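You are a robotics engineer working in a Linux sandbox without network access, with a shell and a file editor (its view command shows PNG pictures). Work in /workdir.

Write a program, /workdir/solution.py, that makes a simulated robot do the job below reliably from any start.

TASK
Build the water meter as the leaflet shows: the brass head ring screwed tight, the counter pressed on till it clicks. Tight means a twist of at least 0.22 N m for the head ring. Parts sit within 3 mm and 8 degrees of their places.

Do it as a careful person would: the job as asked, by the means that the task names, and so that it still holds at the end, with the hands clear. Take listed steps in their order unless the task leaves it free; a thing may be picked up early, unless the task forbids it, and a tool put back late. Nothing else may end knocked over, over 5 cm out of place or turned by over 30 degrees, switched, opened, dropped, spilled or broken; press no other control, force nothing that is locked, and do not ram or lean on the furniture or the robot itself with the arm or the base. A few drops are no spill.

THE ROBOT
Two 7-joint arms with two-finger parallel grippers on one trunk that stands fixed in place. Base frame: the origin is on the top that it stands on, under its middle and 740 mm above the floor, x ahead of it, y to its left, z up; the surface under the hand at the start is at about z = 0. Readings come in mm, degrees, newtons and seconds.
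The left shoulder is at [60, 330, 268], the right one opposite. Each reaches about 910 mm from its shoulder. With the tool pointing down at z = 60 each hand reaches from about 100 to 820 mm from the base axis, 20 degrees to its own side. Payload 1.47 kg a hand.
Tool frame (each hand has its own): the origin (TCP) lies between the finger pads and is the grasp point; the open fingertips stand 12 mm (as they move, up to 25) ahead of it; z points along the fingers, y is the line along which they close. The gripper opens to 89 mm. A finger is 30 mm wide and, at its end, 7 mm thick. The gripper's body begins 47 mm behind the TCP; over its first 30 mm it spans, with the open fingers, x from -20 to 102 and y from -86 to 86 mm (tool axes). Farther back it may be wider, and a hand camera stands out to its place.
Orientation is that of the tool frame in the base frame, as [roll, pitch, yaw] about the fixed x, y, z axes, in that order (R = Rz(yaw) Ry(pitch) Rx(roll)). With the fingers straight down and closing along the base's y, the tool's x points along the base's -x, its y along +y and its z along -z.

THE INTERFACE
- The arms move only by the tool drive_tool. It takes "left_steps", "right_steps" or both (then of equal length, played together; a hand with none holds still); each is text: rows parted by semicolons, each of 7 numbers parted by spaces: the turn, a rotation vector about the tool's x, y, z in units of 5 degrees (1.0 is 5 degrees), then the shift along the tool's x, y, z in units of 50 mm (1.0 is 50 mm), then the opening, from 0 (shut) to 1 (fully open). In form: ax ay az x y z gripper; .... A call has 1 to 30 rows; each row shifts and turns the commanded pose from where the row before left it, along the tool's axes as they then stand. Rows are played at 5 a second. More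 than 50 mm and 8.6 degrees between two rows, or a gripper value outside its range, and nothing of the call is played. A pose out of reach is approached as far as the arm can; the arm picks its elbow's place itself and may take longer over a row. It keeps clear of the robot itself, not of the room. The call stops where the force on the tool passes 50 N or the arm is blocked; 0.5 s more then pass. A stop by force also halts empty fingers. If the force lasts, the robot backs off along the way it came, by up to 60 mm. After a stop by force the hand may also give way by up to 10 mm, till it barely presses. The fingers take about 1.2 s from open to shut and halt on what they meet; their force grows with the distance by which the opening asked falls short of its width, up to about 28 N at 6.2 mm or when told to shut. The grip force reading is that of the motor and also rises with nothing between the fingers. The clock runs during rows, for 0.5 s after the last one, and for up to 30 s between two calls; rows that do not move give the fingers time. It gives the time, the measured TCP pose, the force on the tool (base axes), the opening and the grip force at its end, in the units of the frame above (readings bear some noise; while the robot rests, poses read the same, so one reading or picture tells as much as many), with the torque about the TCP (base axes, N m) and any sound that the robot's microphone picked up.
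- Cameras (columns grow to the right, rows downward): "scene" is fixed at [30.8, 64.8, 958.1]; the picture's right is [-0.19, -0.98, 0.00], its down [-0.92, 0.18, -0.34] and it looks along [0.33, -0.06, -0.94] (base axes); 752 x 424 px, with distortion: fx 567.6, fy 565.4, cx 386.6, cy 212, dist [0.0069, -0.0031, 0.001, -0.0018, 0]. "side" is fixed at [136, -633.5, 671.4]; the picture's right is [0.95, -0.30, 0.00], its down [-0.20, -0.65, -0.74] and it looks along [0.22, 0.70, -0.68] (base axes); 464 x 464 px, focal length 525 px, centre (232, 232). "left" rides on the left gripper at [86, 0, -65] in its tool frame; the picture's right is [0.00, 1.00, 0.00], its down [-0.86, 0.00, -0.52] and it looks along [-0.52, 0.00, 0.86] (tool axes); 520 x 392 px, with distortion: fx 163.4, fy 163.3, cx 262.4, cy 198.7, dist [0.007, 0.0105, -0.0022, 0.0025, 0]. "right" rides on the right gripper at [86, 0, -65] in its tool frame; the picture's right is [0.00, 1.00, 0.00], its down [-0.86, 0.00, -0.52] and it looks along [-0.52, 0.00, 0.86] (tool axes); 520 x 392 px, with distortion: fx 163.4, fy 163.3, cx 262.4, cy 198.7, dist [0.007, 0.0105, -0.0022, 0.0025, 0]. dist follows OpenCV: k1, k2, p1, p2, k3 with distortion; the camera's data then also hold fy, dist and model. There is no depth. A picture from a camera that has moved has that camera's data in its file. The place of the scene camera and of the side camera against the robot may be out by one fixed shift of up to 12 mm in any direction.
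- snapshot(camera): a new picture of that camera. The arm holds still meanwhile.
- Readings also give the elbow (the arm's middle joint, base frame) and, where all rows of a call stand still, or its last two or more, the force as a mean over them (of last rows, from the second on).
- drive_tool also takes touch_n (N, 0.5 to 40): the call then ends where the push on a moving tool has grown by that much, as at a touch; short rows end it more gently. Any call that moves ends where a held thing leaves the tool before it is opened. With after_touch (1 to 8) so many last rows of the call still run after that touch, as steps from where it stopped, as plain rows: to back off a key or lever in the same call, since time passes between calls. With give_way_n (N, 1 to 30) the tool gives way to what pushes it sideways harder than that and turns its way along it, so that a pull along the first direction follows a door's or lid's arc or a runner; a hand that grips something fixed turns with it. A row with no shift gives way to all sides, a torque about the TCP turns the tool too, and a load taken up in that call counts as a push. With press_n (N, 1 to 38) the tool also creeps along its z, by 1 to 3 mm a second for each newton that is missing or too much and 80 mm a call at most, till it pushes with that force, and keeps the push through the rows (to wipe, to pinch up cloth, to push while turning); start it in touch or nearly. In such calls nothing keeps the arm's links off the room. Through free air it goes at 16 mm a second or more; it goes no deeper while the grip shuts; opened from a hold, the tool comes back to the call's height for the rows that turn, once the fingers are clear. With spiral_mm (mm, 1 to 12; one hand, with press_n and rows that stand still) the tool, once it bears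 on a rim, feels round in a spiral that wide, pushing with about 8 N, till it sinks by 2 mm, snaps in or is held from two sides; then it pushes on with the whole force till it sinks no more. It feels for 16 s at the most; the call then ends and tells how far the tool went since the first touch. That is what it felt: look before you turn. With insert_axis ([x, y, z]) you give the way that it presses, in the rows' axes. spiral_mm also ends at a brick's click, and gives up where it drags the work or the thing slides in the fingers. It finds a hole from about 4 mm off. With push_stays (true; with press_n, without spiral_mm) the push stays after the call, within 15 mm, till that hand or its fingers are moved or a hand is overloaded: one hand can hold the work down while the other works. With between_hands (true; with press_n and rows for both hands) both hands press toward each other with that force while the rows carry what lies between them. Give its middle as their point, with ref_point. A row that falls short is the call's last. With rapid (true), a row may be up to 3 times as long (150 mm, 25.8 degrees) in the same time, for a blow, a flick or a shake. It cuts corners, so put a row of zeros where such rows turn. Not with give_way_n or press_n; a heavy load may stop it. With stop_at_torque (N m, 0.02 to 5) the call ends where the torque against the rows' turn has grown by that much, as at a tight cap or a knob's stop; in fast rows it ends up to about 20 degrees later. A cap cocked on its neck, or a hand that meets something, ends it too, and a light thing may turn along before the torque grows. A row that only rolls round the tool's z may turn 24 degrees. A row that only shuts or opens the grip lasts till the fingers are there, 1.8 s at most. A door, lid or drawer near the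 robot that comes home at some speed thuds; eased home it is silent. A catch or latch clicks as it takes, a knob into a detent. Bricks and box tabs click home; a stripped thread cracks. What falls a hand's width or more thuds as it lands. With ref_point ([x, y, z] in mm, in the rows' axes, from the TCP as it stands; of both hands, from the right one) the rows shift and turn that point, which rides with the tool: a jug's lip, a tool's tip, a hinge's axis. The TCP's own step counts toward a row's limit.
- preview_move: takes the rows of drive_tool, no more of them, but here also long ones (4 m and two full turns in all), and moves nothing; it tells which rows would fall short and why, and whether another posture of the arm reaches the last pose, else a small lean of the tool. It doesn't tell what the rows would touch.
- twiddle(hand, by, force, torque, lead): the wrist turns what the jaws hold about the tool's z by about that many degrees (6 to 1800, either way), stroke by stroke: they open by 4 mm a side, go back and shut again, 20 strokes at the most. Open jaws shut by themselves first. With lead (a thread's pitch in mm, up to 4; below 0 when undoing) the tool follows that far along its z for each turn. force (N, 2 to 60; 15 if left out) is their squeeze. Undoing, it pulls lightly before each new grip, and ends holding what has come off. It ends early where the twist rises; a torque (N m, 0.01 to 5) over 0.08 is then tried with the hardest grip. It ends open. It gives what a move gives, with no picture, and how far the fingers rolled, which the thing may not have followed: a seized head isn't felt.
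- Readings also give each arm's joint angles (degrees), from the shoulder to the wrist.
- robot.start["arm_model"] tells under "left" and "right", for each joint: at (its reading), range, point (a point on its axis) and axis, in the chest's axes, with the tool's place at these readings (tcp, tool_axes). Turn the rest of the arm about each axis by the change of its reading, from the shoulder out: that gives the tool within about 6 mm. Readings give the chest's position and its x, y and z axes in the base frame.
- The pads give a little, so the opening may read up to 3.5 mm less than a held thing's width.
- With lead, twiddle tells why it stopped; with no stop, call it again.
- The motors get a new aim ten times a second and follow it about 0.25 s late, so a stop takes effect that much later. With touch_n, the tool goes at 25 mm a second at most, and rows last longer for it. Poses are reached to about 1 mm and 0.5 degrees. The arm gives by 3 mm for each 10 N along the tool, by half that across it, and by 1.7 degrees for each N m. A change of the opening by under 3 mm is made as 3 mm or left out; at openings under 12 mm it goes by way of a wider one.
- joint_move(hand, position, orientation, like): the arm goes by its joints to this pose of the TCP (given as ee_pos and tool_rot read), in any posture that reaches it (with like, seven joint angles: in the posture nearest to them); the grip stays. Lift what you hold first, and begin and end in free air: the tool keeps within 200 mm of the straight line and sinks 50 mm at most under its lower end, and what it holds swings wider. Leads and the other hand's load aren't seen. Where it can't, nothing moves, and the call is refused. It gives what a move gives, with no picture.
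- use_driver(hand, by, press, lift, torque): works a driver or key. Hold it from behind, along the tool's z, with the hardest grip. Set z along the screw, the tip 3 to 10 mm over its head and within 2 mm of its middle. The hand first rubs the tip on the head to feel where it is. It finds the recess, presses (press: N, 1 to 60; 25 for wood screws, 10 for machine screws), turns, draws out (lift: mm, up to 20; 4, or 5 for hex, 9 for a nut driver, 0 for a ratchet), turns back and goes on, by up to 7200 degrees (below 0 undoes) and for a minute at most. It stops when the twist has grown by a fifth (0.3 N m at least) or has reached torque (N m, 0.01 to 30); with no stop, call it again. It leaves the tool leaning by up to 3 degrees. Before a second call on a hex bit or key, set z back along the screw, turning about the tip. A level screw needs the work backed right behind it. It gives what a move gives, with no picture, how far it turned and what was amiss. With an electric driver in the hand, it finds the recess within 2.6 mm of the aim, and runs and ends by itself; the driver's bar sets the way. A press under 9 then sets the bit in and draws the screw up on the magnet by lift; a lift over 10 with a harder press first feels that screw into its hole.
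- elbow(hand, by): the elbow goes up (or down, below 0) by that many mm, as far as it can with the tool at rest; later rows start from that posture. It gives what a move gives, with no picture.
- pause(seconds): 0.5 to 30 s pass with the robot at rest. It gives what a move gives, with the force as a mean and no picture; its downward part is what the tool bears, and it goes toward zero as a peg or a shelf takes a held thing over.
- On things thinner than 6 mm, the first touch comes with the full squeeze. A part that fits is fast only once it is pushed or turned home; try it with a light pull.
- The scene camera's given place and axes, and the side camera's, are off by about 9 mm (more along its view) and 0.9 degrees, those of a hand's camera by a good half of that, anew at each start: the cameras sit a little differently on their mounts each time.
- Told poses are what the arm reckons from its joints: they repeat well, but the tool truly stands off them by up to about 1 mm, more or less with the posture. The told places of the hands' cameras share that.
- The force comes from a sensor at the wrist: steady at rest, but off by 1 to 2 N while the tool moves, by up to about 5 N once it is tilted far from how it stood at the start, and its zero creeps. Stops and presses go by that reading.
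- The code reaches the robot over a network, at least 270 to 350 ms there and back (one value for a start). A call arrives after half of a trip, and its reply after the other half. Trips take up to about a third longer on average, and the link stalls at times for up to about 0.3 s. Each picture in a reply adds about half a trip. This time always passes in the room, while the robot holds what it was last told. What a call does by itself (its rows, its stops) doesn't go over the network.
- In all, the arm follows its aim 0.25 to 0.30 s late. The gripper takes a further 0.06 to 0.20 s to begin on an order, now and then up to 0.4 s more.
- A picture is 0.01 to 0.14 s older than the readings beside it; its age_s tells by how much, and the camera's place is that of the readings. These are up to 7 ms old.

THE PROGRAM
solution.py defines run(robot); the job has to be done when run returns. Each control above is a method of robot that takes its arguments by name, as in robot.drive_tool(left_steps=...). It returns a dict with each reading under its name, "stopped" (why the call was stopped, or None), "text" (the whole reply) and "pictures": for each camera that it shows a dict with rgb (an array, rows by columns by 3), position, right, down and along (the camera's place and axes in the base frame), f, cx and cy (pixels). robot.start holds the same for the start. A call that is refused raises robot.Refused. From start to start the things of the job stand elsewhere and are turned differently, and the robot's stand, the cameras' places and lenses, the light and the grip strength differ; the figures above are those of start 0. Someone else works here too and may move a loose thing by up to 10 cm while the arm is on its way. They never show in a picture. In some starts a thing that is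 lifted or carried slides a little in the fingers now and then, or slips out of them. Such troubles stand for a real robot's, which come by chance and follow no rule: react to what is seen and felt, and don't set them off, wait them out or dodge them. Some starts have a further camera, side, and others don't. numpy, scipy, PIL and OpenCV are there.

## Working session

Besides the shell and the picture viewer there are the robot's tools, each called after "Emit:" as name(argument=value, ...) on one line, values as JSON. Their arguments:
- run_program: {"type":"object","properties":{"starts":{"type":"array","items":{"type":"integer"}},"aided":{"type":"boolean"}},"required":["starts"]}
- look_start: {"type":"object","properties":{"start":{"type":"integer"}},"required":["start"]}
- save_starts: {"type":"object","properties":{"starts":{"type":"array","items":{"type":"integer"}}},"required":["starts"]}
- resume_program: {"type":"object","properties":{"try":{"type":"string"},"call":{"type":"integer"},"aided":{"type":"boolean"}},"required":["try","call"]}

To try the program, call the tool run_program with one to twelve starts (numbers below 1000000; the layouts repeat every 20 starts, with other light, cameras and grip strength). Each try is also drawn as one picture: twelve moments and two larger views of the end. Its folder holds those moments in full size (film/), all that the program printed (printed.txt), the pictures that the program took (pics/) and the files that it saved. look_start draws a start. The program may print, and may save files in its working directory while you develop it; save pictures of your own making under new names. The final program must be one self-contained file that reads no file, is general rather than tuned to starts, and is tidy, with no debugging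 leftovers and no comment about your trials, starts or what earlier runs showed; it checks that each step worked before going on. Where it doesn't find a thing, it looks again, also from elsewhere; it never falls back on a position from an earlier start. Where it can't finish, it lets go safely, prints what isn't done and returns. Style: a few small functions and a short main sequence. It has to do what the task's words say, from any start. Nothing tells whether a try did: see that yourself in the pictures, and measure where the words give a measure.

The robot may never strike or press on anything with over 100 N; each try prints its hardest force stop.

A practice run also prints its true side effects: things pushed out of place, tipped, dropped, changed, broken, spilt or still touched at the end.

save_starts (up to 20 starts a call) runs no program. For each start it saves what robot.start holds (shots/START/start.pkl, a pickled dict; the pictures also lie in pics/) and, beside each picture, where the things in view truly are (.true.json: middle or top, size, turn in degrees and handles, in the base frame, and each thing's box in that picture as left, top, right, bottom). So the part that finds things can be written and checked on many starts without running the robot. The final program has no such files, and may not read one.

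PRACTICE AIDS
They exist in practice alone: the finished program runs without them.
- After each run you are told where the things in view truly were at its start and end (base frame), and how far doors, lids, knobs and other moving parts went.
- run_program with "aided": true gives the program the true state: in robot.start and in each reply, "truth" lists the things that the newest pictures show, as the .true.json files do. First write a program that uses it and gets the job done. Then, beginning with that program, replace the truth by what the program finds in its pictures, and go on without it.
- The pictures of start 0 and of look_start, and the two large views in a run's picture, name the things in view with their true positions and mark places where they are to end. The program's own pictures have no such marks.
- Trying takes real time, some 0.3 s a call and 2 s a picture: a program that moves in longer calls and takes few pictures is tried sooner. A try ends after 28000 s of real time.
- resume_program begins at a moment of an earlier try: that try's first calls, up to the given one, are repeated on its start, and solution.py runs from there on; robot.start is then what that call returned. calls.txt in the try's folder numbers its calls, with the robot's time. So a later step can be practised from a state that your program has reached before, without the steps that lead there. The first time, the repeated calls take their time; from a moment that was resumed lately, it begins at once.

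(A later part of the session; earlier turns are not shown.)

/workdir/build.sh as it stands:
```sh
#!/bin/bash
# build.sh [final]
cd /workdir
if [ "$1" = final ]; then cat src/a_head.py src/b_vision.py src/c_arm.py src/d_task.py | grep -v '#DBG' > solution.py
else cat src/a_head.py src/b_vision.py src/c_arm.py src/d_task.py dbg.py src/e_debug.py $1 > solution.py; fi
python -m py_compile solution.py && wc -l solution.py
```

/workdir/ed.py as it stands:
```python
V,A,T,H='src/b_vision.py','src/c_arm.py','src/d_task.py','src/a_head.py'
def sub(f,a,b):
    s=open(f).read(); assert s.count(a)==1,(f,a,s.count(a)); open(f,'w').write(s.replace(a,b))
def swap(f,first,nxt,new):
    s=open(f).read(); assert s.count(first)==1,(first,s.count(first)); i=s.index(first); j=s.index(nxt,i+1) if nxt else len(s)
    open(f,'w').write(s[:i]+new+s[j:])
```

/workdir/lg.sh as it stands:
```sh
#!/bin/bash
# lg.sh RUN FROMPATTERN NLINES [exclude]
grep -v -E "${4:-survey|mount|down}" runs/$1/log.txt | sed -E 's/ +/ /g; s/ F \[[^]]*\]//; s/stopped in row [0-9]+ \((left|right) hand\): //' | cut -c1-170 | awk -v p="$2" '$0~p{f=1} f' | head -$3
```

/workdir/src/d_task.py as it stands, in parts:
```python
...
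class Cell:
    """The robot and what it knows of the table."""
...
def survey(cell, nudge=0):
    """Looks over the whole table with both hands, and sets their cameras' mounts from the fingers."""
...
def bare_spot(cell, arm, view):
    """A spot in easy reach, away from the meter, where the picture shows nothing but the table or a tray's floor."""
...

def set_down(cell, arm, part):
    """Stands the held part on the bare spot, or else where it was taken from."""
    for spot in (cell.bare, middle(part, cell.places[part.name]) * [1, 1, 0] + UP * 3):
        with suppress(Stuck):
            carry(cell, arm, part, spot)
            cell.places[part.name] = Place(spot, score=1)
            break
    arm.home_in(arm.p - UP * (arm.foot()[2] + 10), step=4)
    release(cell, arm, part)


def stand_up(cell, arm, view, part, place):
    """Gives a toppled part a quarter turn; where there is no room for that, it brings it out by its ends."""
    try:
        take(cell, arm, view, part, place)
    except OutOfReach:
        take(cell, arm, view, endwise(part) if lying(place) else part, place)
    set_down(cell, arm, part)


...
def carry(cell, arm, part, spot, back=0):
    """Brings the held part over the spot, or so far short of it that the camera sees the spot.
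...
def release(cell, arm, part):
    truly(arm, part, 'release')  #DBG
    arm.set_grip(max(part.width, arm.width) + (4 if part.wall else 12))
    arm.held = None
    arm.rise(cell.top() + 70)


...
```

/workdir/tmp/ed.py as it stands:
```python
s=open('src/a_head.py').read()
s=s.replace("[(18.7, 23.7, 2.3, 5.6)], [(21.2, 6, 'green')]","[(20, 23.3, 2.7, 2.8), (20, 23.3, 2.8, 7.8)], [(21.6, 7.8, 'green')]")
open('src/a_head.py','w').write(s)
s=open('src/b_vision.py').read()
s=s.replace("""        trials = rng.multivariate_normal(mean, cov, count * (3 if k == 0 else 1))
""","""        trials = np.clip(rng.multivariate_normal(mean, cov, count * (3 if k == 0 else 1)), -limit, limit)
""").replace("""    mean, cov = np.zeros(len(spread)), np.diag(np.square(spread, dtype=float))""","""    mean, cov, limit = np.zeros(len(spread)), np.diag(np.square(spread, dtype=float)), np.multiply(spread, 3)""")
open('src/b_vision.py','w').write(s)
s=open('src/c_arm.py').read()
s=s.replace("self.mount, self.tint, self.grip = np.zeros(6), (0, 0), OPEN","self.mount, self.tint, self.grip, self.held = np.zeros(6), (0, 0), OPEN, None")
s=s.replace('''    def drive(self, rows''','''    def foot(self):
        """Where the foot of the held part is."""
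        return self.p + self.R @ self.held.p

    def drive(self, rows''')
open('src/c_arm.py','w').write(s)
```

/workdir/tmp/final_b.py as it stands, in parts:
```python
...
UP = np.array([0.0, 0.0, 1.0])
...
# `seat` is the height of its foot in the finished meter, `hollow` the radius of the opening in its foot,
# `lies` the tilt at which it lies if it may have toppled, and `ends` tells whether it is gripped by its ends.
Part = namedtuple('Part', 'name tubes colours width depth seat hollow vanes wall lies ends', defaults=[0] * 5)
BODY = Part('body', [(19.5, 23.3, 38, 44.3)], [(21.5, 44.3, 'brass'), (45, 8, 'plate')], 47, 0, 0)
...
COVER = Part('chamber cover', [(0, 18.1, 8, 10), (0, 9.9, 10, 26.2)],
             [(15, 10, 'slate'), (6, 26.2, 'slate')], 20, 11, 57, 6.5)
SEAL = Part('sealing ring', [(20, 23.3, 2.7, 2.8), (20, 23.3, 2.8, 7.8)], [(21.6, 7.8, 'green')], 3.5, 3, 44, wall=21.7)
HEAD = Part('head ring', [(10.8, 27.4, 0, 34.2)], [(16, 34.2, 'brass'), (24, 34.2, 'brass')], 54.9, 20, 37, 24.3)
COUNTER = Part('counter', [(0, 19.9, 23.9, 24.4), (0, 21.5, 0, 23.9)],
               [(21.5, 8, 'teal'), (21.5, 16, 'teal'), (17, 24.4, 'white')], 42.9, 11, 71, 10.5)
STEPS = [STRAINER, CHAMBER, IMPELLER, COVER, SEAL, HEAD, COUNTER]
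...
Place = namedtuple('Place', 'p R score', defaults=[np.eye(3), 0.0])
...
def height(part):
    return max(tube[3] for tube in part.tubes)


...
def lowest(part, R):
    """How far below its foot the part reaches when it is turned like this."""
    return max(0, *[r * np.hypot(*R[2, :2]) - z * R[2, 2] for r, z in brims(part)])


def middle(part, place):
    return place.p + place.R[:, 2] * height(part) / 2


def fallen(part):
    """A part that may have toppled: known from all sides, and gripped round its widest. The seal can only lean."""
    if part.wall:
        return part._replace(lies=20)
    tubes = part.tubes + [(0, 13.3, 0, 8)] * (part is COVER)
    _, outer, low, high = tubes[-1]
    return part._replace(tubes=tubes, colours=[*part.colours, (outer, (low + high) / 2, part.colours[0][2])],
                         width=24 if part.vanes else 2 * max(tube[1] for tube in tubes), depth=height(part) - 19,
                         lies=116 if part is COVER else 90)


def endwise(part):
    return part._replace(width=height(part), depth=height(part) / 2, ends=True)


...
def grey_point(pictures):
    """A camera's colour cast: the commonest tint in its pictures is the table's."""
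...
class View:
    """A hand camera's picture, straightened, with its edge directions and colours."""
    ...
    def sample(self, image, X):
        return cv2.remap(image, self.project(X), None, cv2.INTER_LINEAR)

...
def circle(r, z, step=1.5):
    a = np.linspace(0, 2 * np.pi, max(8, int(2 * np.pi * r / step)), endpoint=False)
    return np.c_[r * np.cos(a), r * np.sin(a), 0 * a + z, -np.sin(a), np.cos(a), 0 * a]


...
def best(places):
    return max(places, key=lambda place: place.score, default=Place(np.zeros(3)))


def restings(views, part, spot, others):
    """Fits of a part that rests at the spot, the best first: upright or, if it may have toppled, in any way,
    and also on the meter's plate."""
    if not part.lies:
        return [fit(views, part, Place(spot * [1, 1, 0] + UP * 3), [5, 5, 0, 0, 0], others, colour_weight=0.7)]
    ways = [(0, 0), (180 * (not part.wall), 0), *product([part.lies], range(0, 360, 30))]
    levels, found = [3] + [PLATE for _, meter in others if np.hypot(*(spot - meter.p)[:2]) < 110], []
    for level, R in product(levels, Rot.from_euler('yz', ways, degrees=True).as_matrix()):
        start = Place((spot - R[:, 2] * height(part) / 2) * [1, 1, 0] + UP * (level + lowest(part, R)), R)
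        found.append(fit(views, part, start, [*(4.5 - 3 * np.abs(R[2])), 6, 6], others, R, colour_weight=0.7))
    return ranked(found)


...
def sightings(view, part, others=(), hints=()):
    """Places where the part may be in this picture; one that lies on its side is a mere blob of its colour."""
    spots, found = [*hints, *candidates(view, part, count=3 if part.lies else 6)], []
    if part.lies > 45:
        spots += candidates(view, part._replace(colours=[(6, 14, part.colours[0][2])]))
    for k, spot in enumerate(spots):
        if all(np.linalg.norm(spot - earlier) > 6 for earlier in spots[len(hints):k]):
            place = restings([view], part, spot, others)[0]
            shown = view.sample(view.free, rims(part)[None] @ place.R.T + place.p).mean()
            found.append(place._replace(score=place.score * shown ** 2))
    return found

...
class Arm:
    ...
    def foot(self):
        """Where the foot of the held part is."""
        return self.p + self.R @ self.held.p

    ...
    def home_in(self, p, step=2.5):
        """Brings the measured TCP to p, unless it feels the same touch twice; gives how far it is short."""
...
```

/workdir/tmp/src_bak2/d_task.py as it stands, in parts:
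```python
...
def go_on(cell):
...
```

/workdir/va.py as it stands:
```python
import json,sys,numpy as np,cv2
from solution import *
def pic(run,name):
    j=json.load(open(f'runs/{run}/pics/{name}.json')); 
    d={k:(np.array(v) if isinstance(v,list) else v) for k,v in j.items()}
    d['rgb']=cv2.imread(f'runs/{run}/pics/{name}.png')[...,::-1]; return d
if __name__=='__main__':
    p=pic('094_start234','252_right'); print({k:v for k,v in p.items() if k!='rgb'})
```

```bash
cd /workdir && cat > vb.py <<'EOF'
from va import *
import types
p=pic('094_start234','252_right'); v=View(p,88.7,np.zeros(6),grey_point([p]))
for part in (SEAL,HEAD,COUNTER):
    b=best(sightings(v,part)); print(part.name,b.p,b.score)
centre=np.array([283,-121,0.])
for head in ((298,-381),(276,-331)):
    cell=types.SimpleNamespace(centre=centre,obstacles=lambda:np.array([(184,-364,25,30),(*head,25,30),(314,-463,25,30),(283,-121,58,28)]))
    s=bare_spot(cell,types.SimpleNamespace(outward=-1),v); print(s)
handy=np.array([280,-321,3]); spots=handy+list(product(range(-120,121,12),range(-240,241,12),[0]))
X = spots[:, None] + np.vstack([circle(r, 0, 4)[:, :3] for r in range(5, 50, 5)])
busy = np.linalg.norm(v.sample(v.edges[0], X), axis=-1) + 1 - v.sample(v.free, X)
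np.set_printoptions(linewidth=250)
print((busy.mean(1)*100).round().astype(int).reshape(21,41)[:,4:30])
EOF
python vb.py
```

```text
sealing ring [ 185.91 -365.64    3.  ] 1.3138071682710029
head ring [ 310.71 -379.59    3.  ] 1.1807154541004778
counter [ 327.3  -468.93    3.  ] 1.9105907030973999
[ 268. -297.    3.]
[ 232. -441.    3.]
[[ 27  30  34  36  36  31  28  31  39  45  51  56  65  68  67  61  56  49  40  49  49  49  48  45  40  36]
 [ 28  31  35  36  37  28  25  30  37  44  52  63  72  72  66  55  47  39  32  42  51  52  50  48  47  47]
 [ 30  31  34  35  32  21  18  23  31  38  48  63  66  65  64  51  40  32  24  33  45  49  51  52  57  64]
 [ 29  29  30  28  23  12   7  14  22  30  41  56  59  59  58  46  37  29  21  27  41  47  52  57  68  76]
 [ 30  31  30  28  23  13   7  12  20  28  37  48  56  56  49  42  35  28  19  27  41  48  54  62  78  85]
 [ 30  31  31  28  24  13   8   9  17  25  31  38  42  43  41  38  32  25  15  26  42  49  55  66  84  95]
 [ 31  32  32  29  25  15   7   8  13  20  27  32  36  36  36  33  27  19  12  26  42  48  55  65  86 101]
 [ 31  33  33  31  26  16   8   8  12  20  27  33  36  36  32  26  19  13  12  25  42  49  54  62  84 103]
 [ 31  33  34  34  31  20  10  14  18  20  24  29  31  31  28  21  14  12  12  25  42  49  52  59  76 101]
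 [ 31  38  42  43  40  31  23  20  21  23  26  29  30  28  26  23  18  13  12  24  42  50  53  56  68 105]
 [ 36  41  44  45  42  37  31  30  27  31  39  43  44  41  35  27  22  15  12  23  41  50  54  58  74 101]
 [ 36  45  53  55  52  44  38  41  45  44  50  53  53  48  42  36  26  18  12  23  41  50  55  63  82  99]
 [ 44  54  61  63  62  60  57  56  56  61  67  69  68  60  49  38  31  21  12  22  42  50  57  70  85 101]
 [ 47  58  70  72  74  79  82  79  77  80  80  82  77  66  57  47  36  30  21  31  51  58  64  75  88 100]
 [ 48  63  78  83  91  96  97  94  94  95  96  95  85  79  72  64  54  48  42  49  69  72  73  80  90  96]
 [ 49  63  83  98 110 114 110 110 112 115 110 105  96  89  86  73  62  54  52  56  72  73  72  77  85  90]
 [ 48  64  73  94 113 121 123 125 130 132 131 128 113  97  87  75  64  56  55  57  68  68  66  70  75  80]
 [ 44  60  71  91 112 125 133 139 145 147 144 133 119  93  83  71  62  55  54  55  62  62  60  60  63  67]
 [ 37  47  70  92 113 125 140 149 155 154 147 128 114  95  75  66  58  53  52  51  55  56  52  48  48  49]
 [ 30  37  59  79 100 123 141 152 160 158 142 127 114  95  67  57  50  49  48  47  47  47  44  38  32  30]
 [ 22  30  53  75  97 112 137 156 160 154 138 122 108  91  65  44  41  40  37  36  36  34  30  26  20  13]]
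```

```bash
cd /workdir && cat > e1.py <<'EOF'
from ed import *
sub(H,"# `lies` the tilt at which it lies if it may have toppled, and `ends` tells whether it is gripped by its ends.",
      "# `lies` the tilts at which it may lie once it has toppled, and `ends` tells whether it is gripped by its ends.")
swap(H,"def fallen(part):","def endwise(part):",'''def fallen(part):
    """A part that may have toppled: known from all sides, and gripped round its widest. The seal can only lean."""
    tubes = part.tubes + [(0, 13.3, 0, 8)] * (part is COVER)
    _, outer, low, high = tubes[-1]
    return part._replace(tubes=tubes, colours=[*part.colours, (outer, (low + high) / 2, part.colours[0][2])],
                         width=24 if part.vanes else 2 * max(tube[1] for tube in tubes), wall=0,
                         depth=max(3, height(part) - 19), lies=[20, 70] if part.wall else [90 + 26 * (part is COVER)])


''')
sub(V,"ways = [(0, 0), (180 * (not part.wall), 0), *product([part.lies], range(0, 360, 30))]",
      "ways = [(0, 0), (180 * (part.name != SEAL.name), 0), *product(part.lies, range(0, 360, 30))]")
sub(V,"    if part.lies > 45:\n","    if part.lies:\n")
swap(T,"def set_down(cell, arm, part):","def stand_up(",'''def set_down(cell, arm, part):
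    """Stands the held part on the bare spot or, if that is out of reach or feels taken, where it came from."""
    def land():
        arm.home_in(arm.p - UP * (arm.foot()[2] + 10), step=4)
        return arm.foot()[2] - lowest(part, arm.R @ arm.held.R) < 22
    for spot in (cell.bare, middle(part, cell.places[part.name]) * [1, 1, 0] + UP * 3):
        with suppress(Stuck):
            carry(cell, arm, part, spot)
            if land():
                cell.places[part.name] = Place(spot, score=1)
                break
    else:
        land()
    release(cell, arm, part)


''')
EOF
python e1.py && sed -n '/^def set_down/,/^def stand_up/p' tmp/src_bak8/d_task.py && cat > x9.py <<'EOF'
def run(robot):
    cell = Cell(robot); cell.half_width = 840; cell.centre = np.array([283., -121, 0]); cell.front = 420
    cell.built = ([BODY] + STEPS)[:5]
    cell.places = {SEAL.name: Place(np.array([268, -297, 3.]), score=1), HEAD.name: Place(np.array([298, -381, 3.]), score=1), COUNTER.name: Place(np.array([314, -463, 3.]), score=1)}
    survey(cell); cell.handled = True; cell.bare = np.array([268, -297, 3.])
    go_on(cell)
EOF
./build.sh x9.py
```

```text
def set_down(cell, arm, part):
    """Stands the held part on the bare spot, or else where it was taken from."""
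    for spot in (cell.bare, middle(part, cell.places[part.name]) * [1, 1, 0] + UP * 3):
        with suppress(Stuck):
            carry(cell, arm, part, spot)
            cell.places[part.name] = Place(spot, score=1)
            break
    arm.home_in(arm.p - UP * (arm.foot()[2] + 10), step=4)
    release(cell, arm, part)


def stand_up(cell, arm, view, part, place):
1356 solution.py
```

Emit:
resume_program(try="094_start234", call=247)

```text
start 234: the program ran to its end; ended at 1170 s after 329 calls; force stops 0; side effects: none; picture: runs/101_start234/film.png
truly, at the start (base frame, mm): water meter body middle [283.0, -121.0, 22.0], turned 146.0 degrees; strainer basket middle [49.0, 81.0, 17.0], turned 10.0 degrees; measuring chamber middle [265.0, 44.0, 26.0], turned -172.0 degrees; impeller middle [230.0, 210.0, 29.0], turned -90.0 degrees; chamber cover middle [272.0, 141.0, 18.0], turned -115.0 degrees; sealing ring middle [184.0, -364.0, 9.0], turned -118.0 degrees; head ring middle [298.0, -381.0, 22.0], turned 166.0 degrees; counter middle [314.0, -463.0, 17.0], turned -61.0 degrees; water meter leaflet middle [565.0, -146.0, 133.0], turned -89.0 degrees; meter insert tray middle [296.0, 128.0, 6.0], turned -96.0 degrees; meter head tray middle [243.0, -370.0, 6.0], turned -88.0 degrees
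truly, at the end (base frame, mm): water meter body middle [283.0, -121.0, 22.0], turned 146.0 degrees; strainer basket middle [283.0, -121.0, 36.0], turned 130.0 degrees; measuring chamber middle [282.0, -121.0, 42.0], turned 138.0 degrees; impeller middle [283.0, -120.0, 50.0], turned -110.0 degrees; chamber cover middle [283.0, -120.0, 70.0], turned -157.0 degrees; sealing ring middle [283.0, -121.0, 48.0], turned -15.0 degrees; head ring middle [283.0, -121.0, 54.0], turned -111.0 degrees; counter middle [283.0, -120.0, 83.0], turned -11.0 degrees; meter head tray middle [243.0, -371.0, 6.0], turned -88.0 degrees
Setback: the sealing ring slipped out.
Setback: the sealing ring slipped out.
```

```bash
cd /workdir && ./lg.sh 101_start234 "mark" 90
```

```text
== mark build sealing ring 496.5
v001 find sealing r q 1.55 p [ 252.9 -314.1 24.1] t 62 
v004 rests sealing r q 1.41 p [ 250.6 -309.4 30.7] t 103 4 [ 0.73 -0.64 -0.23]
approach right tried 2 trouble 608.0 3608.0 price 253.0 [-0.32 0.28 -0.91] [ -0. -0. -13.08] room [94.4] [ 22. -24. -21. 161. 11. 60. 38.] 73.0
v006 level sealing r q 1.56 p [ 251.7 -309.7 30.6] t 103 [1.94 1.19] 1.01
v007 level sealing r q 1.30 p [ 251.8 -309.8 30.7] t 103 [1.94 1.19 0.78] 1.01
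== mark grip sealing ring 555.3
 * 566.7 right [ 265.5 -365.9 127.7] w 22.1 'the held thing left the tool
STUCK the sealing ring slipped out
== mark build sealing ring 568.0
v009 seated sealing r q 0.06 p [ 282.2 -121.5 44.5] t 0 
v009 caught sealing r q 0.03 p [ 285.4 -121.3 61. ] t 36 
v010 find sealing r q 2.16 p [ 248.5 -308.4 29.3] t 57 
v013 rests sealing r q 1.70 p [ 246.1 -306.5 30.5] t 92 4 [ 0.74 -0.67 -0.04]
approach right tried 3 trouble 752.0 3752.0 price 369.0 [-0.19 0.17 -0.97] [ -0. -0. -13.08] room [92.59] [ 52. -46. -50. 166. -24. 59. 72.] 75.0
v015 level sealing r q 2.31 p [ 245.5 -306.6 30. ] t 92 [2.18 2.21] 1.04
v016 level sealing r q 2.04 p [ 245.5 -306.5 29.9] t 92 [2.2 2.21 1.5 ] 1.03
== mark grip sealing ring 644.7
 posture [ 8. -22. -8. -2. -15. 11. 17.] 1.0
 posture [ 2. -11. -3. -1. -8. 5. 9.] 0.0
 posture [ -1. -13. -1. -1. -8. 5. 10.] 1.0
 * 671.5 right [ 192.2 -427.4 29.8] w 21.8 "touch
 * 674.2 right [ 192.1 -427.1 29.8] w 21.8 "touch
 true release None tcp [ 192.1 -427. 29.8] w 21.8 22.5
v017 find sealing r q 1.67 p [ 197.2 -418.9 8.3] t 6 
v020 rests sealing r q 1.54 p [ 196. -417.8 5.1] t 2 4 [ 0.02 -0.02 1. ]
approach right tried 3 trouble 436.0 1738.0 price 101.0 [-0.42 0.07 -0.91] [ 13.5 -21.7 -23.53] room [104.5] [-38. -16. 8. 156. -7. 64. 164.] 52.0
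v022 level sealing r q 2.05 p [ 197.2 -418. 6.6] t 0 [2.1 2.19] 1.02
v023 level sealing r q 1.88 p [ 196.9 -417.7 6.2] t 0 [2.08 2.15 1.86] 1.03
== mark grip sealing ring 757.0
 * 762.6 right [ 191.7 -438.7 67.2] w 0.0 'the held thing left the tool
STUCK the sealing ring slipped out
== mark build sealing ring 764.7
v025 seated sealing r q 0.07 p [ 282.1 -121. 44.8] t 0 
v025 caught sealing r q 0.03 p [ 284.8 -123.7 61.6] t 31 
v026 find sealing r q 1.68 p [ 200.3 -416. 5.7] t 8 
v029 rests sealing r q 1.62 p [ 199.2 -415.4 5.1] t 1 4 [ 0.01 -0.02 1. ]
approach right tried 2 trouble 425.0 1933.0 price 110.0 [ 0.14 0.4 -0.91] [ 13.5 21.7 -23.53] room [94.83] [ 20. -76. -78. 161. -50. 72. -74.] 71.0
v031 level sealing r q 2.02 p [ 198.8 -416.3 4.9] t 0 [1.74 2.21] 1.03
v032 level sealing r q 1.95 p [ 199. -416.1 6.1] t 0 [1.76 2.27 1.72] 1.01
== mark grip sealing ring 859.4
 posture [ -8. 16. 8. 2. 13. -13. -11.] 1.0
 posture [ -5. 11. 4. 1. 8. -10. -6.] 0.0
 posture [ -5. 10. 4. 1. 7. -11. -4.] 1.0
v033 same sealing r q 2.18 p [ 271.6 -157.9 98.5] t 0 
v033 slid sealing r q 2.22 p [ 271.2 -157.6 97.7] t 5 
v033 meter body q 1.17 p [ 283.3 -122.7 0. ] t 0 
== mark lower sealing ring 889.3
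 * 892.8 right [ 304.5 -126. 98.6] w 4.1 "touch
 hang 0.2
 true release None tcp [ 303.2 -125.8 98.2] w 4.1 25.6
v035 seated sealing r q 0.88 p [ 282.3 -122.9 44.1] t 0 
v035 caught sealing r q 0.40 p [ 281.1 -123.3 58.9] t 34 
== mark fasten sealing ring 912.0
== mark build head ring 912.0
v036 find head ring q 1.25 p [ 283.3 -348. 3. ] t 0 
approach right tried 1 trouble 407.0 1651.0 price -43.0 [-0. 0. -1.] [ -0. -0. -21.78] room [81.28] [ 55. -57. -53. 170. -49. 64. 105.] 43.0
v038 level head ring q 1.95 p [ 284. -350.1 4.3] t 0 [1.93 2.12] 1.0
v039 level head ring q 1.87 p [ 283.9 -350. 4.7] t 0 [1.81 2.07 1.95] 1.01
== mark grip head ring 940.6
 posture [ 14. -11. -12. -2. -12. 10. 11.] 1.0
v040 same head ring q 2.61 p [ 249. -143.6 98.9] t 0 
v040 slid head ring q 2.73 p [ 249.3 -143.5 99.4] t 0 
v040 meter body q 0.75 p [ 281.7 -122.1 0. ] t 0 
== mark lower head ring 965.1
 miss 47.0
 * 970.2 right [ 283.4 -120.5 86. ] w 54.4 "touch
 miss 9.1
 * 974.3 right [ 283.2 -120.2 77. ] w 54.1 'it sank and bears again, or is held from two sides
 miss 0.1
 true release None tcp [ 283.2 -120.2 77. ] w 54.1 26.5
v041 seated head ring q 2.19 p [ 282.3 -122.1 39. ] t 0 
== mark fasten head ring 982.3
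v042 ring head ring q 2.30 p [ 282.8 -123. 40.2] t 0 
 * 1062.7 right [ 282.5 -119.9 74.1] w 69.4 {'fingers rolled': 1070.0, 'strokes': 7}
 * 1076.1 right [ 282.4 -119.7 74. ] w 68.7 'the twist at the wrist rose to the torque asked for', 'fingers rolled': 19.0, 'strokes': 2}
 true release None tcp [ 282.4 -119.7 74. ] w 68.7 0.0
== mark build counter 1081.6
v043 find counter q 2.46 p [ 317.2 -463.7 3. ] t 0 
approach right tried 1 trouble 229.0 968.0 price -221.0 [ 0. 0. -1.] [ -0. -0. -23.55] room [91.45] [-15. -29. -3. 167. -2. 43. 155.] 41.0
v045 level counter q 2.75 p [ 315.7 -463.6 5.2] t 0 [2.87 2.69] 1.01
v046 level counter q 2.56 p [ 315.6 -463.6 5.5] t 0 [2.83 2.67 2.25] 1.02
== mark grip counter 1107.0
v047 same counter q 2.45 p [300.7 -88.6 97.3] t 0 
v047 slid counter q 2.66 p [300.3 -89.3 98.4] t 0 
v047 meter body q 2.02 p [ 282.8 -120.6 0. ] t 0 
== mark lower counter 1129.0
 miss 15.4
 * 1131.0 right [ 283.5 -120.5 118.5] w 42.8 "touch
 miss 8.7
```

```bash
cd /workdir; for d in runs/0[6-9]*_start*; do n=$(grep -c -E "slipped out|shifted" $d/printed.txt 2>/dev/null); [ "$n" != 0 ] && [ -n "$n" ] && echo -n "${d#runs/}:$n "; done; echo; ./build.sh
```

```text
060_start25:4 061_start25:2 072_start9:2 073_start101:1 073_start103:1 073_start106:1 073_start25:3 074_start105:6 074_start109:1 074_start11:1 076_start114:1 076_start115:1 076_start118:1 079_start0:2 079_start3:3 081_start10:3 081_start17:4 084_start202:1 084_start204:1 084_start205:1 085_start210:1 085_start213:5 085_start214:2 085_start215:2 085_start219:3 086_start210:1 086_start213:1 093_start10:1 094_start234:1 094_start235:1 094_start236:1 
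1350 solution.py
```

Emit:
run_program(starts=[25,105,213,219,214,215,234,235,236,202,204,205], aided=true)

```text
start 25: the program ran to its end; ended at 869 s after 468 calls; force stops 0; side effects: none; picture: runs/102_start25/film.png
truly, at the start (base frame, mm): water meter body middle [267.0, -72.0, 22.0], turned -34.0 degrees; strainer basket middle [129.0, 239.0, 17.0], turned -65.0 degrees; measuring chamber middle [281.0, 209.0, 26.0], turned -171.0 degrees; impeller middle [227.0, 238.0, 29.0], turned -73.0 degrees; chamber cover middle [312.0, 134.0, 18.0], turned 110.0 degrees; sealing ring middle [161.0, -328.0, 9.0], turned -107.0 degrees; head ring middle [242.0, -224.0, 22.0], turned 109.0 degrees; counter middle [279.0, -381.0, 17.0], turned 77.0 degrees; water meter leaflet middle [553.0, -119.0, 133.0], turned -94.0 degrees; meter insert tray middle [286.0, 162.0, 6.0], turned -89.0 degrees; meter head tray middle [241.0, -313.0, 6.0], turned -93.0 degrees
truly, at the end (base frame, mm): water meter body middle [267.0, -72.0, 22.0], turned -34.0 degrees; strainer basket middle [266.0, -72.0, 36.0], turned -106.0 degrees; measuring chamber middle [266.0, -73.0, 42.0], turned 168.0 degrees; impeller middle [266.0, -72.0, 50.0], turned -14.0 degrees; chamber cover middle [266.0, -72.0, 70.0], turned 70.0 degrees; sealing ring middle [266.0, -72.0, 48.0], turned -156.0 degrees; head ring middle [267.0, -72.0, 54.0], turned 147.0 degrees; counter middle [266.0, -72.0, 83.0], turned 146.0 degrees; meter head tray middle [241.0, -313.0, 6.0], turned -93.0 degrees; meter insert tray middle [286.0, 162.0, 6.0], turned -89.0 degrees
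Setback: the sealing ring has shifted in the fingers.
Setback: the counter has moved.
The meter is built.

start 105: the program ran to its end; ended at 960 s after 500 calls; force stops 0; side effects: none; picture: runs/102_start105/film.png
truly, at the start (base frame, mm): water meter body middle [267.0, -72.0, 22.0], turned -34.0 degrees; strainer basket middle [129.0, 239.0, 17.0], turned -65.0 degrees; measuring chamber middle [281.0, 209.0, 26.0], turned -171.0 degrees; impeller middle [227.0, 238.0, 29.0], turned -73.0 degrees; chamber cover middle [312.0, 134.0, 18.0], turned 110.0 degrees; sealing ring middle [161.0, -328.0, 9.0], turned -107.0 degrees; head ring middle [242.0, -224.0, 22.0], turned 109.0 degrees; counter middle [279.0, -381.0, 17.0], turned 77.0 degrees; water meter leaflet middle [553.0, -119.0, 133.0], turned -94.0 degrees; meter head tray middle [241.0, -313.0, 6.0], turned -93.0 degrees; meter insert tray middle [286.0, 162.0, 6.0], turned -89.0 degrees
truly, at the end (base frame, mm): water meter body middle [267.0, -72.0, 22.0], turned -34.0 degrees; strainer basket middle [268.0, -72.0, 36.0], turned 135.0 degrees; measuring chamber middle [268.0, -72.0, 42.0], turned 164.0 degrees; impeller middle [268.0, -72.0, 50.0], turned -9.0 degrees; chamber cover middle [268.0, -72.0, 70.0], turned 26.0 degrees; sealing ring middle [267.0, -71.0, 48.0], turned 134.0 degrees; head ring middle [267.0, -72.0, 54.0], turned 137.0 degrees; counter middle [268.0, -72.0, 83.0], turned 125.0 degrees; meter head tray middle [241.0, -313.0, 6.0], turned -93.0 degrees; meter insert tray middle [286.0, 162.0, 6.0], turned -89.0 degrees
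Setback: the sealing ring has shifted in the fingers.
The meter is built.

start 213: the program ran to its end; ended at 963 s after 481 calls; force stops 0; side effects: none; picture: runs/102_start213/film.png
truly, at the start (base frame, mm): water meter body middle [288.0, -10.0, 22.0], turned -172.0 degrees; strainer basket middle [218.0, 203.0, 22.0], turned 90.0 degrees; measuring chamber middle [239.0, 303.0, 26.0], turned 99.0 degrees; impeller middle [168.0, 189.0, 29.0], turned -26.0 degrees; chamber cover middle [318.0, 132.0, 18.0], turned -139.0 degrees; sealing ring middle [93.0, -230.0, 4.0], turned 150.0 degrees; head ring middle [372.0, -279.0, 22.0], turned 84.0 degrees; counter middle [307.0, -323.0, 17.0], turned -86.0 degrees; water meter leaflet middle [551.0, -18.0, 133.0], turned -91.0 degrees; meter head tray middle [314.0, -280.0, 6.0], turned -86.0 degrees; meter insert tray middle [259.0, 217.0, 6.0], turned -93.0 degrees
truly, at the end (base frame, mm): water meter body middle [288.0, -10.0, 22.0], turned -172.0 degrees; strainer basket middle [289.0, -10.0, 36.0], turned 82.0 degrees; measuring chamber middle [289.0, -10.0, 42.0], turned 39.0 degrees; impeller middle [289.0, -10.0, 50.0], turned 13.0 degrees; chamber cover middle [288.0, -10.0, 70.0], turned -177.0 degrees; sealing ring middle [288.0, -10.0, 48.0], turned -32.0 degrees; head ring middle [288.0, -10.0, 54.0], turned 120.0 degrees; counter middle [288.0, -10.0, 83.0], turned -37.0 degrees; meter head tray middle [314.0, -280.0, 6.0], turned -86.0 degrees; meter insert tray middle [259.0, 217.0, 6.0], turned -93.0 degrees
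Setback: the sealing ring has shifted in the fingers.
Setback: the sealing ring has shifted in the fingers.
The meter is built.

start 219: the program did not end by itself; ended at 49 s after 32 calls; force stops 0; side effects: none; picture: runs/102_start219/film.png
truly, at the start (base frame, mm): water meter body middle [326.0, -20.0, 22.0], turned 147.0 degrees; strainer basket middle [164.0, 310.0, 22.0], turned 145.0 degrees; measuring chamber middle [359.0, 215.0, 21.0], turned -7.0 degrees; impeller middle [178.0, 231.0, 29.0], turned 24.0 degrees; chamber cover middle [285.0, 139.0, 18.0], turned 84.0 degrees; sealing ring middle [76.0, -188.0, 4.0], turned 31.0 degrees; head ring middle [284.0, -301.0, 22.0], turned -85.0 degrees; counter middle [337.0, -367.0, 17.0], turned -86.0 degrees; water meter leaflet middle [569.0, -122.0, 133.0], turned -89.0 degrees; meter head tray middle [311.0, -281.0, 6.0], turned -81.0 degrees; meter insert tray middle [236.0, 217.0, 6.0], turned -94.0 degrees
truly, at the end (base frame, mm): water meter body middle [326.0, -20.0, 22.0], turned 147.0 degrees; strainer basket middle [164.0, 310.0, 22.0], turned 145.0 degrees; measuring chamber middle [359.0, 215.0, 21.0], turned -7.0 degrees; impeller middle [178.0, 231.0, 29.0], turned 24.0 degrees; chamber cover middle [285.0, 139.0, 18.0], turned 84.0 degrees; sealing ring middle [76.0, -188.0, 4.0], turned 31.0 degrees; head ring middle [284.0, -301.0, 22.0], turned -85.0 degrees; counter middle [337.0, -367.0, 17.0], turned -86.0 degrees; meter head tray middle [311.0, -281.0, 6.0], turned -81.0 degrees; meter insert tray middle [236.0, 217.0, 6.0], turned -94.0 degrees; water meter leaflet middle [569.0, -122.0, 133.0], turned -89.0 degrees

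start 214: the program ran to its end; ended at 913 s after 407 calls; force stops 0; side effects: none; picture: runs/102_start214/film.png
truly, at the start (base frame, mm): water meter body middle [283.0, -121.0, 22.0], turned 146.0 degrees; strainer basket middle [49.0, 81.0, 17.0], turned 10.0 degrees; measuring chamber middle [265.0, 44.0, 26.0], turned -172.0 degrees; impeller middle [230.0, 210.0, 29.0], turned -90.0 degrees; chamber cover middle [272.0, 141.0, 18.0], turned -115.0 degrees; sealing ring middle [184.0, -364.0, 9.0], turned -118.0 degrees; head ring middle [298.0, -381.0, 22.0], turned 166.0 degrees; counter middle [314.0, -463.0, 17.0], turned -61.0 degrees; water meter leaflet middle [565.0, -145.0, 133.0], turned -89.0 degrees; meter insert tray middle [296.0, 128.0, 6.0], turned -96.0 degrees; meter head tray middle [243.0, -370.0, 6.0], turned -88.0 degrees
truly, at the end (base frame, mm): water meter body middle [282.0, -121.0, 22.0], turned 146.0 degrees; strainer basket middle [281.0, -121.0, 36.0], turned -150.0 degrees; measuring chamber middle [281.0, -121.0, 42.0], turned -172.0 degrees; impeller middle [281.0, -121.0, 50.0], turned -111.0 degrees; chamber cover middle [282.0, -121.0, 70.0], turned -136.0 degrees; sealing ring middle [282.0, -121.0, 48.0], turned -178.0 degrees; head ring middle [282.0, -121.0, 54.0], turned -109.0 degrees; counter middle [282.0, -121.0, 83.0], turned 31.0 degrees; meter head tray middle [243.0, -370.0, 6.0], turned -88.0 degrees; meter insert tray middle [296.0, 128.0, 6.0], turned -96.0 degrees
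The meter is built.

start 215: the program did not end by itself; ended at 53 s after 32 calls; force stops 0; side effects: none; picture: runs/102_start215/film.png
truly, at the start (base frame, mm): water meter body middle [342.0, -32.0, 22.0], turned -29.0 degrees; strainer basket middle [103.0, 179.0, 17.0], turned 121.0 degrees; measuring chamber middle [315.0, 324.0, 26.0], turned -21.0 degrees; impeller middle [282.0, 239.0, 29.0], turned 80.0 degrees; chamber cover middle [317.0, 131.0, 18.0], turned 51.0 degrees; sealing ring middle [144.0, -231.0, 4.0], turned 143.0 degrees; head ring middle [393.0, -229.0, 22.0], turned 79.0 degrees; counter middle [314.0, -230.0, 17.0], turned -70.0 degrees; meter insert tray middle [334.0, 235.0, 6.0], turned -85.0 degrees; water meter leaflet middle [580.0, -30.0, 133.0], turned -92.0 degrees; meter head tray middle [320.0, -260.0, 6.0], turned -90.0 degrees
truly, at the end (base frame, mm): water meter body middle [342.0, -32.0, 22.0], turned -29.0 degrees; strainer basket middle [103.0, 179.0, 17.0], turned 121.0 degrees; measuring chamber middle [315.0, 324.0, 26.0], turned -21.0 degrees; impeller middle [282.0, 239.0, 29.0], turned 80.0 degrees; chamber cover middle [317.0, 131.0, 18.0], turned 51.0 degrees; sealing ring middle [144.0, -231.0, 4.0], turned 143.0 degrees; head ring middle [393.0, -229.0, 22.0], turned 79.0 degrees; counter middle [314.0, -230.0, 17.0], turned -70.0 degrees; meter head tray middle [320.0, -260.0, 6.0], turned -90.0 degrees; meter insert tray middle [334.0, 235.0, 6.0], turned -85.0 degrees

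start 234: the program ran to its end; ended at 968 s after 419 calls; force stops 0; side effects: none; picture: runs/102_start234/film.png
truly, at the start (base frame, mm): water meter body middle [283.0, -121.0, 22.0], turned 146.0 degrees; strainer basket middle [49.0, 81.0, 17.0], turned 10.0 degrees; measuring chamber middle [265.0, 44.0, 26.0], turned -172.0 degrees; impeller middle [230.0, 210.0, 29.0], turned -90.0 degrees; chamber cover middle [272.0, 141.0, 18.0], turned -115.0 degrees; sealing ring middle [184.0, -364.0, 9.0], turned -118.0 degrees; head ring middle [298.0, -381.0, 22.0], turned 166.0 degrees; counter middle [314.0, -463.0, 17.0], turned -61.0 degrees; water meter leaflet middle [565.0, -146.0, 133.0], turned -89.0 degrees; meter insert tray middle [296.0, 128.0, 6.0], turned -96.0 degrees; meter head tray middle [243.0, -370.0, 6.0], turned -88.0 degrees
truly, at the end (base frame, mm): water meter body middle [283.0, -121.0, 22.0], turned 146.0 degrees; strainer basket middle [282.0, -122.0, 36.0], turned -108.0 degrees; measuring chamber middle [283.0, -122.0, 42.0], turned -154.0 degrees; impeller middle [283.0, -123.0, 50.0], turned -115.0 degrees; chamber cover middle [282.0, -122.0, 70.0], turned -134.0 degrees; sealing ring middle [282.0, -122.0, 48.0], turned -44.0 degrees; head ring middle [283.0, -121.0, 54.0], turned 152.0 degrees; counter middle [282.0, -122.0, 83.0], turned 49.0 degrees; meter head tray middle [243.0, -371.0, 6.0], turned -88.0 degrees; meter insert tray middle [296.0, 128.0, 6.0], turned -96.0 degrees
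The meter is built.

start 235: the program ran to its end; ended at 841 s after 430 calls; force stops 0; side effects: none; picture: runs/102_start235/film.png
truly, at the start (base frame, mm): water meter body middle [342.0, -32.0, 22.0], turned -29.0 degrees; strainer basket middle [103.0, 179.0, 17.0], turned 121.0 degrees; measuring chamber middle [315.0, 324.0, 26.0], turned -21.0 degrees; impeller middle [282.0, 239.0, 29.0], turned 80.0 degrees; chamber cover middle [317.0, 131.0, 18.0], turned 51.0 degrees; sealing ring middle [144.0, -231.0, 4.0], turned 143.0 degrees; head ring middle [393.0, -229.0, 22.0], turned 79.0 degrees; counter middle [314.0, -230.0, 17.0], turned -70.0 degrees; water meter leaflet middle [580.0, -30.0, 133.0], turned -92.0 degrees; meter insert tray middle [334.0, 235.0, 6.0], turned -85.0 degrees; meter head tray middle [320.0, -260.0, 6.0], turned -90.0 degrees
truly, at the end (base frame, mm): water meter body middle [342.0, -32.0, 22.0], turned -29.0 degrees; strainer basket middle [342.0, -32.0, 36.0], turned 134.0 degrees; measuring chamber middle [342.0, -32.0, 42.0], turned -76.0 degrees; impeller middle [342.0, -31.0, 50.0], turned 59.0 degrees; chamber cover middle [342.0, -32.0, 70.0], turned 61.0 degrees; sealing ring middle [341.0, -32.0, 48.0], turned -58.0 degrees; head ring middle [342.0, -32.0, 54.0], turned 88.0 degrees; counter middle [342.0, -32.0, 83.0], turned -50.0 degrees; meter head tray middle [320.0, -260.0, 6.0], turned -90.0 degrees; meter insert tray middle [334.0, 235.0, 6.0], turned -85.0 degrees
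Setback: the sealing ring slipped out.
The meter is built.

start 236: the program did not end by itself; ended at 54 s after 33 calls; force stops 0; side effects: none; picture: runs/102_start236/film.png
truly, at the start (base frame, mm): water meter body middle [228.0, -64.0, 22.0], turned -80.0 degrees; strainer basket middle [121.0, 173.0, 17.0], turned -99.0 degrees; measuring chamber middle [362.0, 243.0, 26.0], turned -165.0 degrees; impeller middle [221.0, 234.0, 29.0], turned -159.0 degrees; chamber cover middle [376.0, 144.0, 18.0], turned -83.0 degrees; sealing ring middle [199.0, -326.0, 9.0], turned -55.0 degrees; head ring middle [286.0, -220.0, 22.0], turned 92.0 degrees; counter middle [348.0, -384.0, 17.0], turned 50.0 degrees; water meter leaflet middle [567.0, -123.0, 133.0], turned -93.0 degrees; meter insert tray middle [296.0, 185.0, 6.0], turned -79.0 degrees; meter head tray middle [262.0, -314.0, 6.0], turned -81.0 degrees
truly, at the end (base frame, mm): water meter body middle [228.0, -64.0, 22.0], turned -80.0 degrees; strainer basket middle [121.0, 173.0, 17.0], turned -99.0 degrees; measuring chamber middle [362.0, 243.0, 26.0], turned -165.0 degrees; impeller middle [221.0, 234.0, 29.0], turned -159.0 degrees; chamber cover middle [376.0, 144.0, 18.0], turned -83.0 degrees; sealing ring middle [199.0, -326.0, 9.0], turned -55.0 degrees; head ring middle [286.0, -220.0, 22.0], turned 92.0 degrees; counter middle [348.0, -384.0, 17.0], turned 50.0 degrees; meter head tray middle [262.0, -314.0, 6.0], turned -81.0 degrees; meter insert tray middle [296.0, 185.0, 6.0], turned -79.0 degrees; water meter leaflet middle [567.0, -123.0, 133.0], turned -93.0 degrees

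start 202: the program ran to its end; ended at 1019 s after 449 calls; force stops 0; side effects: none; picture: runs/102_start202/film.png
truly, at the start (base frame, mm): water meter body middle [267.0, -64.0, 22.0], turned 94.0 degrees; strainer basket middle [271.0, 210.0, 22.0], turned 70.0 degrees; measuring chamber middle [317.0, 77.0, 26.0], turned -71.0 degrees; impeller middle [91.0, 98.0, 24.0], turned 140.0 degrees; chamber cover middle [409.0, 134.0, 18.0], turned -121.0 degrees; sealing ring middle [271.0, -258.0, 9.0], turned -96.0 degrees; head ring middle [382.0, -360.0, 22.0], turned -116.0 degrees; counter middle [343.0, -245.0, 17.0], turned -22.0 degrees; water meter leaflet middle [578.0, 21.0, 133.0], turned -85.0 degrees; meter insert tray middle [320.0, 170.0, 6.0], turned -90.0 degrees; meter head tray middle [313.0, -318.0, 6.0], turned -96.0 degrees
truly, at the end (base frame, mm): water meter body middle [268.0, -64.0, 22.0], turned 94.0 degrees; strainer basket middle [267.0, -64.0, 36.0], turned 52.0 degrees; measuring chamber middle [267.0, -64.0, 42.0], turned -81.0 degrees; impeller middle [267.0, -64.0, 50.0], turned -82.0 degrees; chamber cover middle [267.0, -64.0, 70.0], turned -111.0 degrees; sealing ring middle [267.0, -64.0, 48.0], turned -175.0 degrees; head ring middle [268.0, -64.0, 54.0], turned -112.0 degrees; counter middle [267.0, -64.0, 83.0], turned 14.0 degrees; meter head tray middle [313.0, -318.0, 6.0], turned -96.0 degrees; meter insert tray middle [320.0, 170.0, 6.0], turned -90.0 degrees
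Setback: the head ring slipped out.
The meter is built.

start 204: the program ran to its end; ended at 982 s after 423 calls; force stops 0; side effects: none; picture: runs/102_start204/film.png
truly, at the start (base frame, mm): water meter body middle [267.0, -13.0, 22.0], turned -165.0 degrees; strainer basket middle [181.0, 300.0, 22.0], turned 56.0 degrees; measuring chamber middle [275.0, 214.0, 26.0], turned -22.0 degrees; impeller middle [-20.0, 202.0, 24.0], turned 165.0 degrees; chamber cover middle [300.0, 124.0, 18.0], turned -112.0 degrees; sealing ring middle [36.0, -222.0, 4.0], turned 47.0 degrees; head ring middle [333.0, -210.0, 22.0], turned 38.0 degrees; counter middle [253.0, -361.0, 17.0], turned 31.0 degrees; water meter leaflet middle [513.0, -85.0, 133.0], turned -93.0 degrees; meter head tray middle [280.0, -281.0, 6.0], turned -91.0 degrees; meter insert tray middle [245.0, 213.0, 6.0], turned -89.0 degrees
truly, at the end (base frame, mm): water meter body middle [267.0, -13.0, 22.0], turned -165.0 degrees; strainer basket middle [266.0, -14.0, 36.0], turned 40.0 degrees; measuring chamber middle [267.0, -13.0, 42.0], turned -41.0 degrees; chamber cover middle [267.0, -14.0, 70.0], turned 159.0 degrees; sealing ring middle [267.0, -13.0, 48.0], turned -65.0 degrees; head ring middle [267.0, -13.0, 54.0], turned 100.0 degrees; counter middle [267.0, -14.0, 83.0], turned 63.0 degrees; meter head tray middle [280.0, -281.0, 6.0], turned -91.0 degrees; meter insert tray middle [245.0, 213.0, 6.0], turned -89.0 degrees
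Setback: the strainer basket has moved.
The meter is built.

start 205: the program did not end by itself; ended at 53 s after 32 calls; force stops 0; side effects: none; picture: runs/102_start205/film.png
truly, at the start (base frame, mm): water meter body middle [267.0, -72.0, 22.0], turned -34.0 degrees; strainer basket middle [129.0, 239.0, 17.0], turned -65.0 degrees; measuring chamber middle [281.0, 209.0, 26.0], turned -171.0 degrees; impeller middle [227.0, 238.0, 29.0], turned -73.0 degrees; chamber cover middle [312.0, 134.0, 18.0], turned 110.0 degrees; sealing ring middle [161.0, -328.0, 9.0], turned -107.0 degrees; head ring middle [242.0, -224.0, 22.0], turned 109.0 degrees; counter middle [279.0, -381.0, 17.0], turned 77.0 degrees; water meter leaflet middle [553.0, -119.0, 133.0], turned -94.0 degrees; meter insert tray middle [286.0, 162.0, 6.0], turned -89.0 degrees; meter head tray middle [241.0, -313.0, 6.0], turned -93.0 degrees
truly, at the end (base frame, mm): water meter body middle [267.0, -72.0, 22.0], turned -34.0 degrees; strainer basket middle [129.0, 239.0, 17.0], turned -65.0 degrees; measuring chamber middle [281.0, 209.0, 26.0], turned -171.0 degrees; impeller middle [227.0, 238.0, 29.0], turned -73.0 degrees; chamber cover middle [312.0, 134.0, 18.0], turned 110.0 degrees; sealing ring middle [161.0, -328.0, 9.0], turned -107.0 degrees; head ring middle [242.0, -224.0, 22.0], turned 109.0 degrees; counter middle [279.0, -381.0, 17.0], turned 77.0 degrees; meter head tray middle [241.0, -313.0, 6.0], turned -93.0 degrees; meter insert tray middle [286.0, 162.0, 6.0], turned -89.0 degrees; water meter leaflet middle [553.0, -119.0, 133.0], turned -94.0 degrees
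```

```bash
cd /workdir; ls -la runs/102_start219 | head -30; cat runs/102_start219/printed.txt; tail -5 runs/102_start219/log.txt; tail -3 runs/102_start219/calls.txt; free -m; nproc; cat /sys/fs/cgroup/memory.max /sys/fs/cgroup/memory.peak /sys/fs/cgroup/memory.events 2>/dev/null; dmesg 2>/dev/null | tail; df -h /workdir /tmp; du -sh runs; ps aux --sort=-rss | head
```

```text
total 1128
drwxr-xr-x   4 agent agent    4096 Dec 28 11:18 .
drwxr-xr-x 229 agent agent   12288 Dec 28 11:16 ..
-rw-r--r--   1 agent agent     601 Jan  1  1970 calls.txt
drwxr-xr-x   2 agent agent    4096 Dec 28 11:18 film
-rw-r--r--   1 agent agent 1048743 Jan  1  1970 film.png
-rw-r--r--   1 agent agent     208 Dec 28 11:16 log.txt
drwxr-xr-x   2 agent agent    4096 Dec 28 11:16 pics
-rw-r--r--   1 agent agent       0 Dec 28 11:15 printed.txt
-rw-r--r--   1 agent agent   67675 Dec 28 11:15 solution.py
mount left [ 0.26  1.65  0.08 -0.44  0.08  0.17] [-0.06  0.03]
mount right [  3.29  -2.8  -11.72  -0.08   0.03   0.2 ] [-0.  0.]
v000 survey body       q 1.98 p [327.2 -19.5   3. ] t 0 err [1.2 0.5 3. ] tt 0
30 47.4 s joint_move
31 48.7 s pause
32 49.0 s snapshot
               total        used        free      shared  buff/cache   available
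Mem:            3984         336        3384          13         492        3648
Swap:              0           0           0
2
Filesystem      Size  Used Avail Use% Mounted on
/dev/vda        252G   11G   72G  13% /
/dev/vda        252G   11G   72G  13% /
8.5G	runs
USER       PID %CPU %MEM    VSZ   RSS TTY      STAT START   TIME COMMAND
root         1  0.4  0.3  67312 14380 ?        S<Ll Dec27   4:55 /process_api --firecracker-init --addr 0.0.0.0:2024 --max-ws-buffer-size 32768 --block-local-connections --log-vsock-port 5002 --control-vsock-port 5001 --listen-vsock-port 2024 --tcp-readiness-only --auth-required
agent    27649  0.0  0.1   7112  4216 ?        R    11:36   0:00 ps aux --sort=-rss
agent      444  0.0  0.0   6008  3252 ?        Ss   Dec27   0:01 bash /dev/fd/3
agent    27633  0.0  0.0   6008  3244 ?        S    11:36   0:00 bash /dev/fd/3
agent    27650  0.0  0.0   7696  3136 ?        S    11:36   0:00 head
agent    27634  0.0  0.0   5748  2820 ?        S    11:36   0:00 bash /dev/fd/3
root         2  0.0  0.0      0     0 ?        S    Dec27   0:00 [kthreadd]
```

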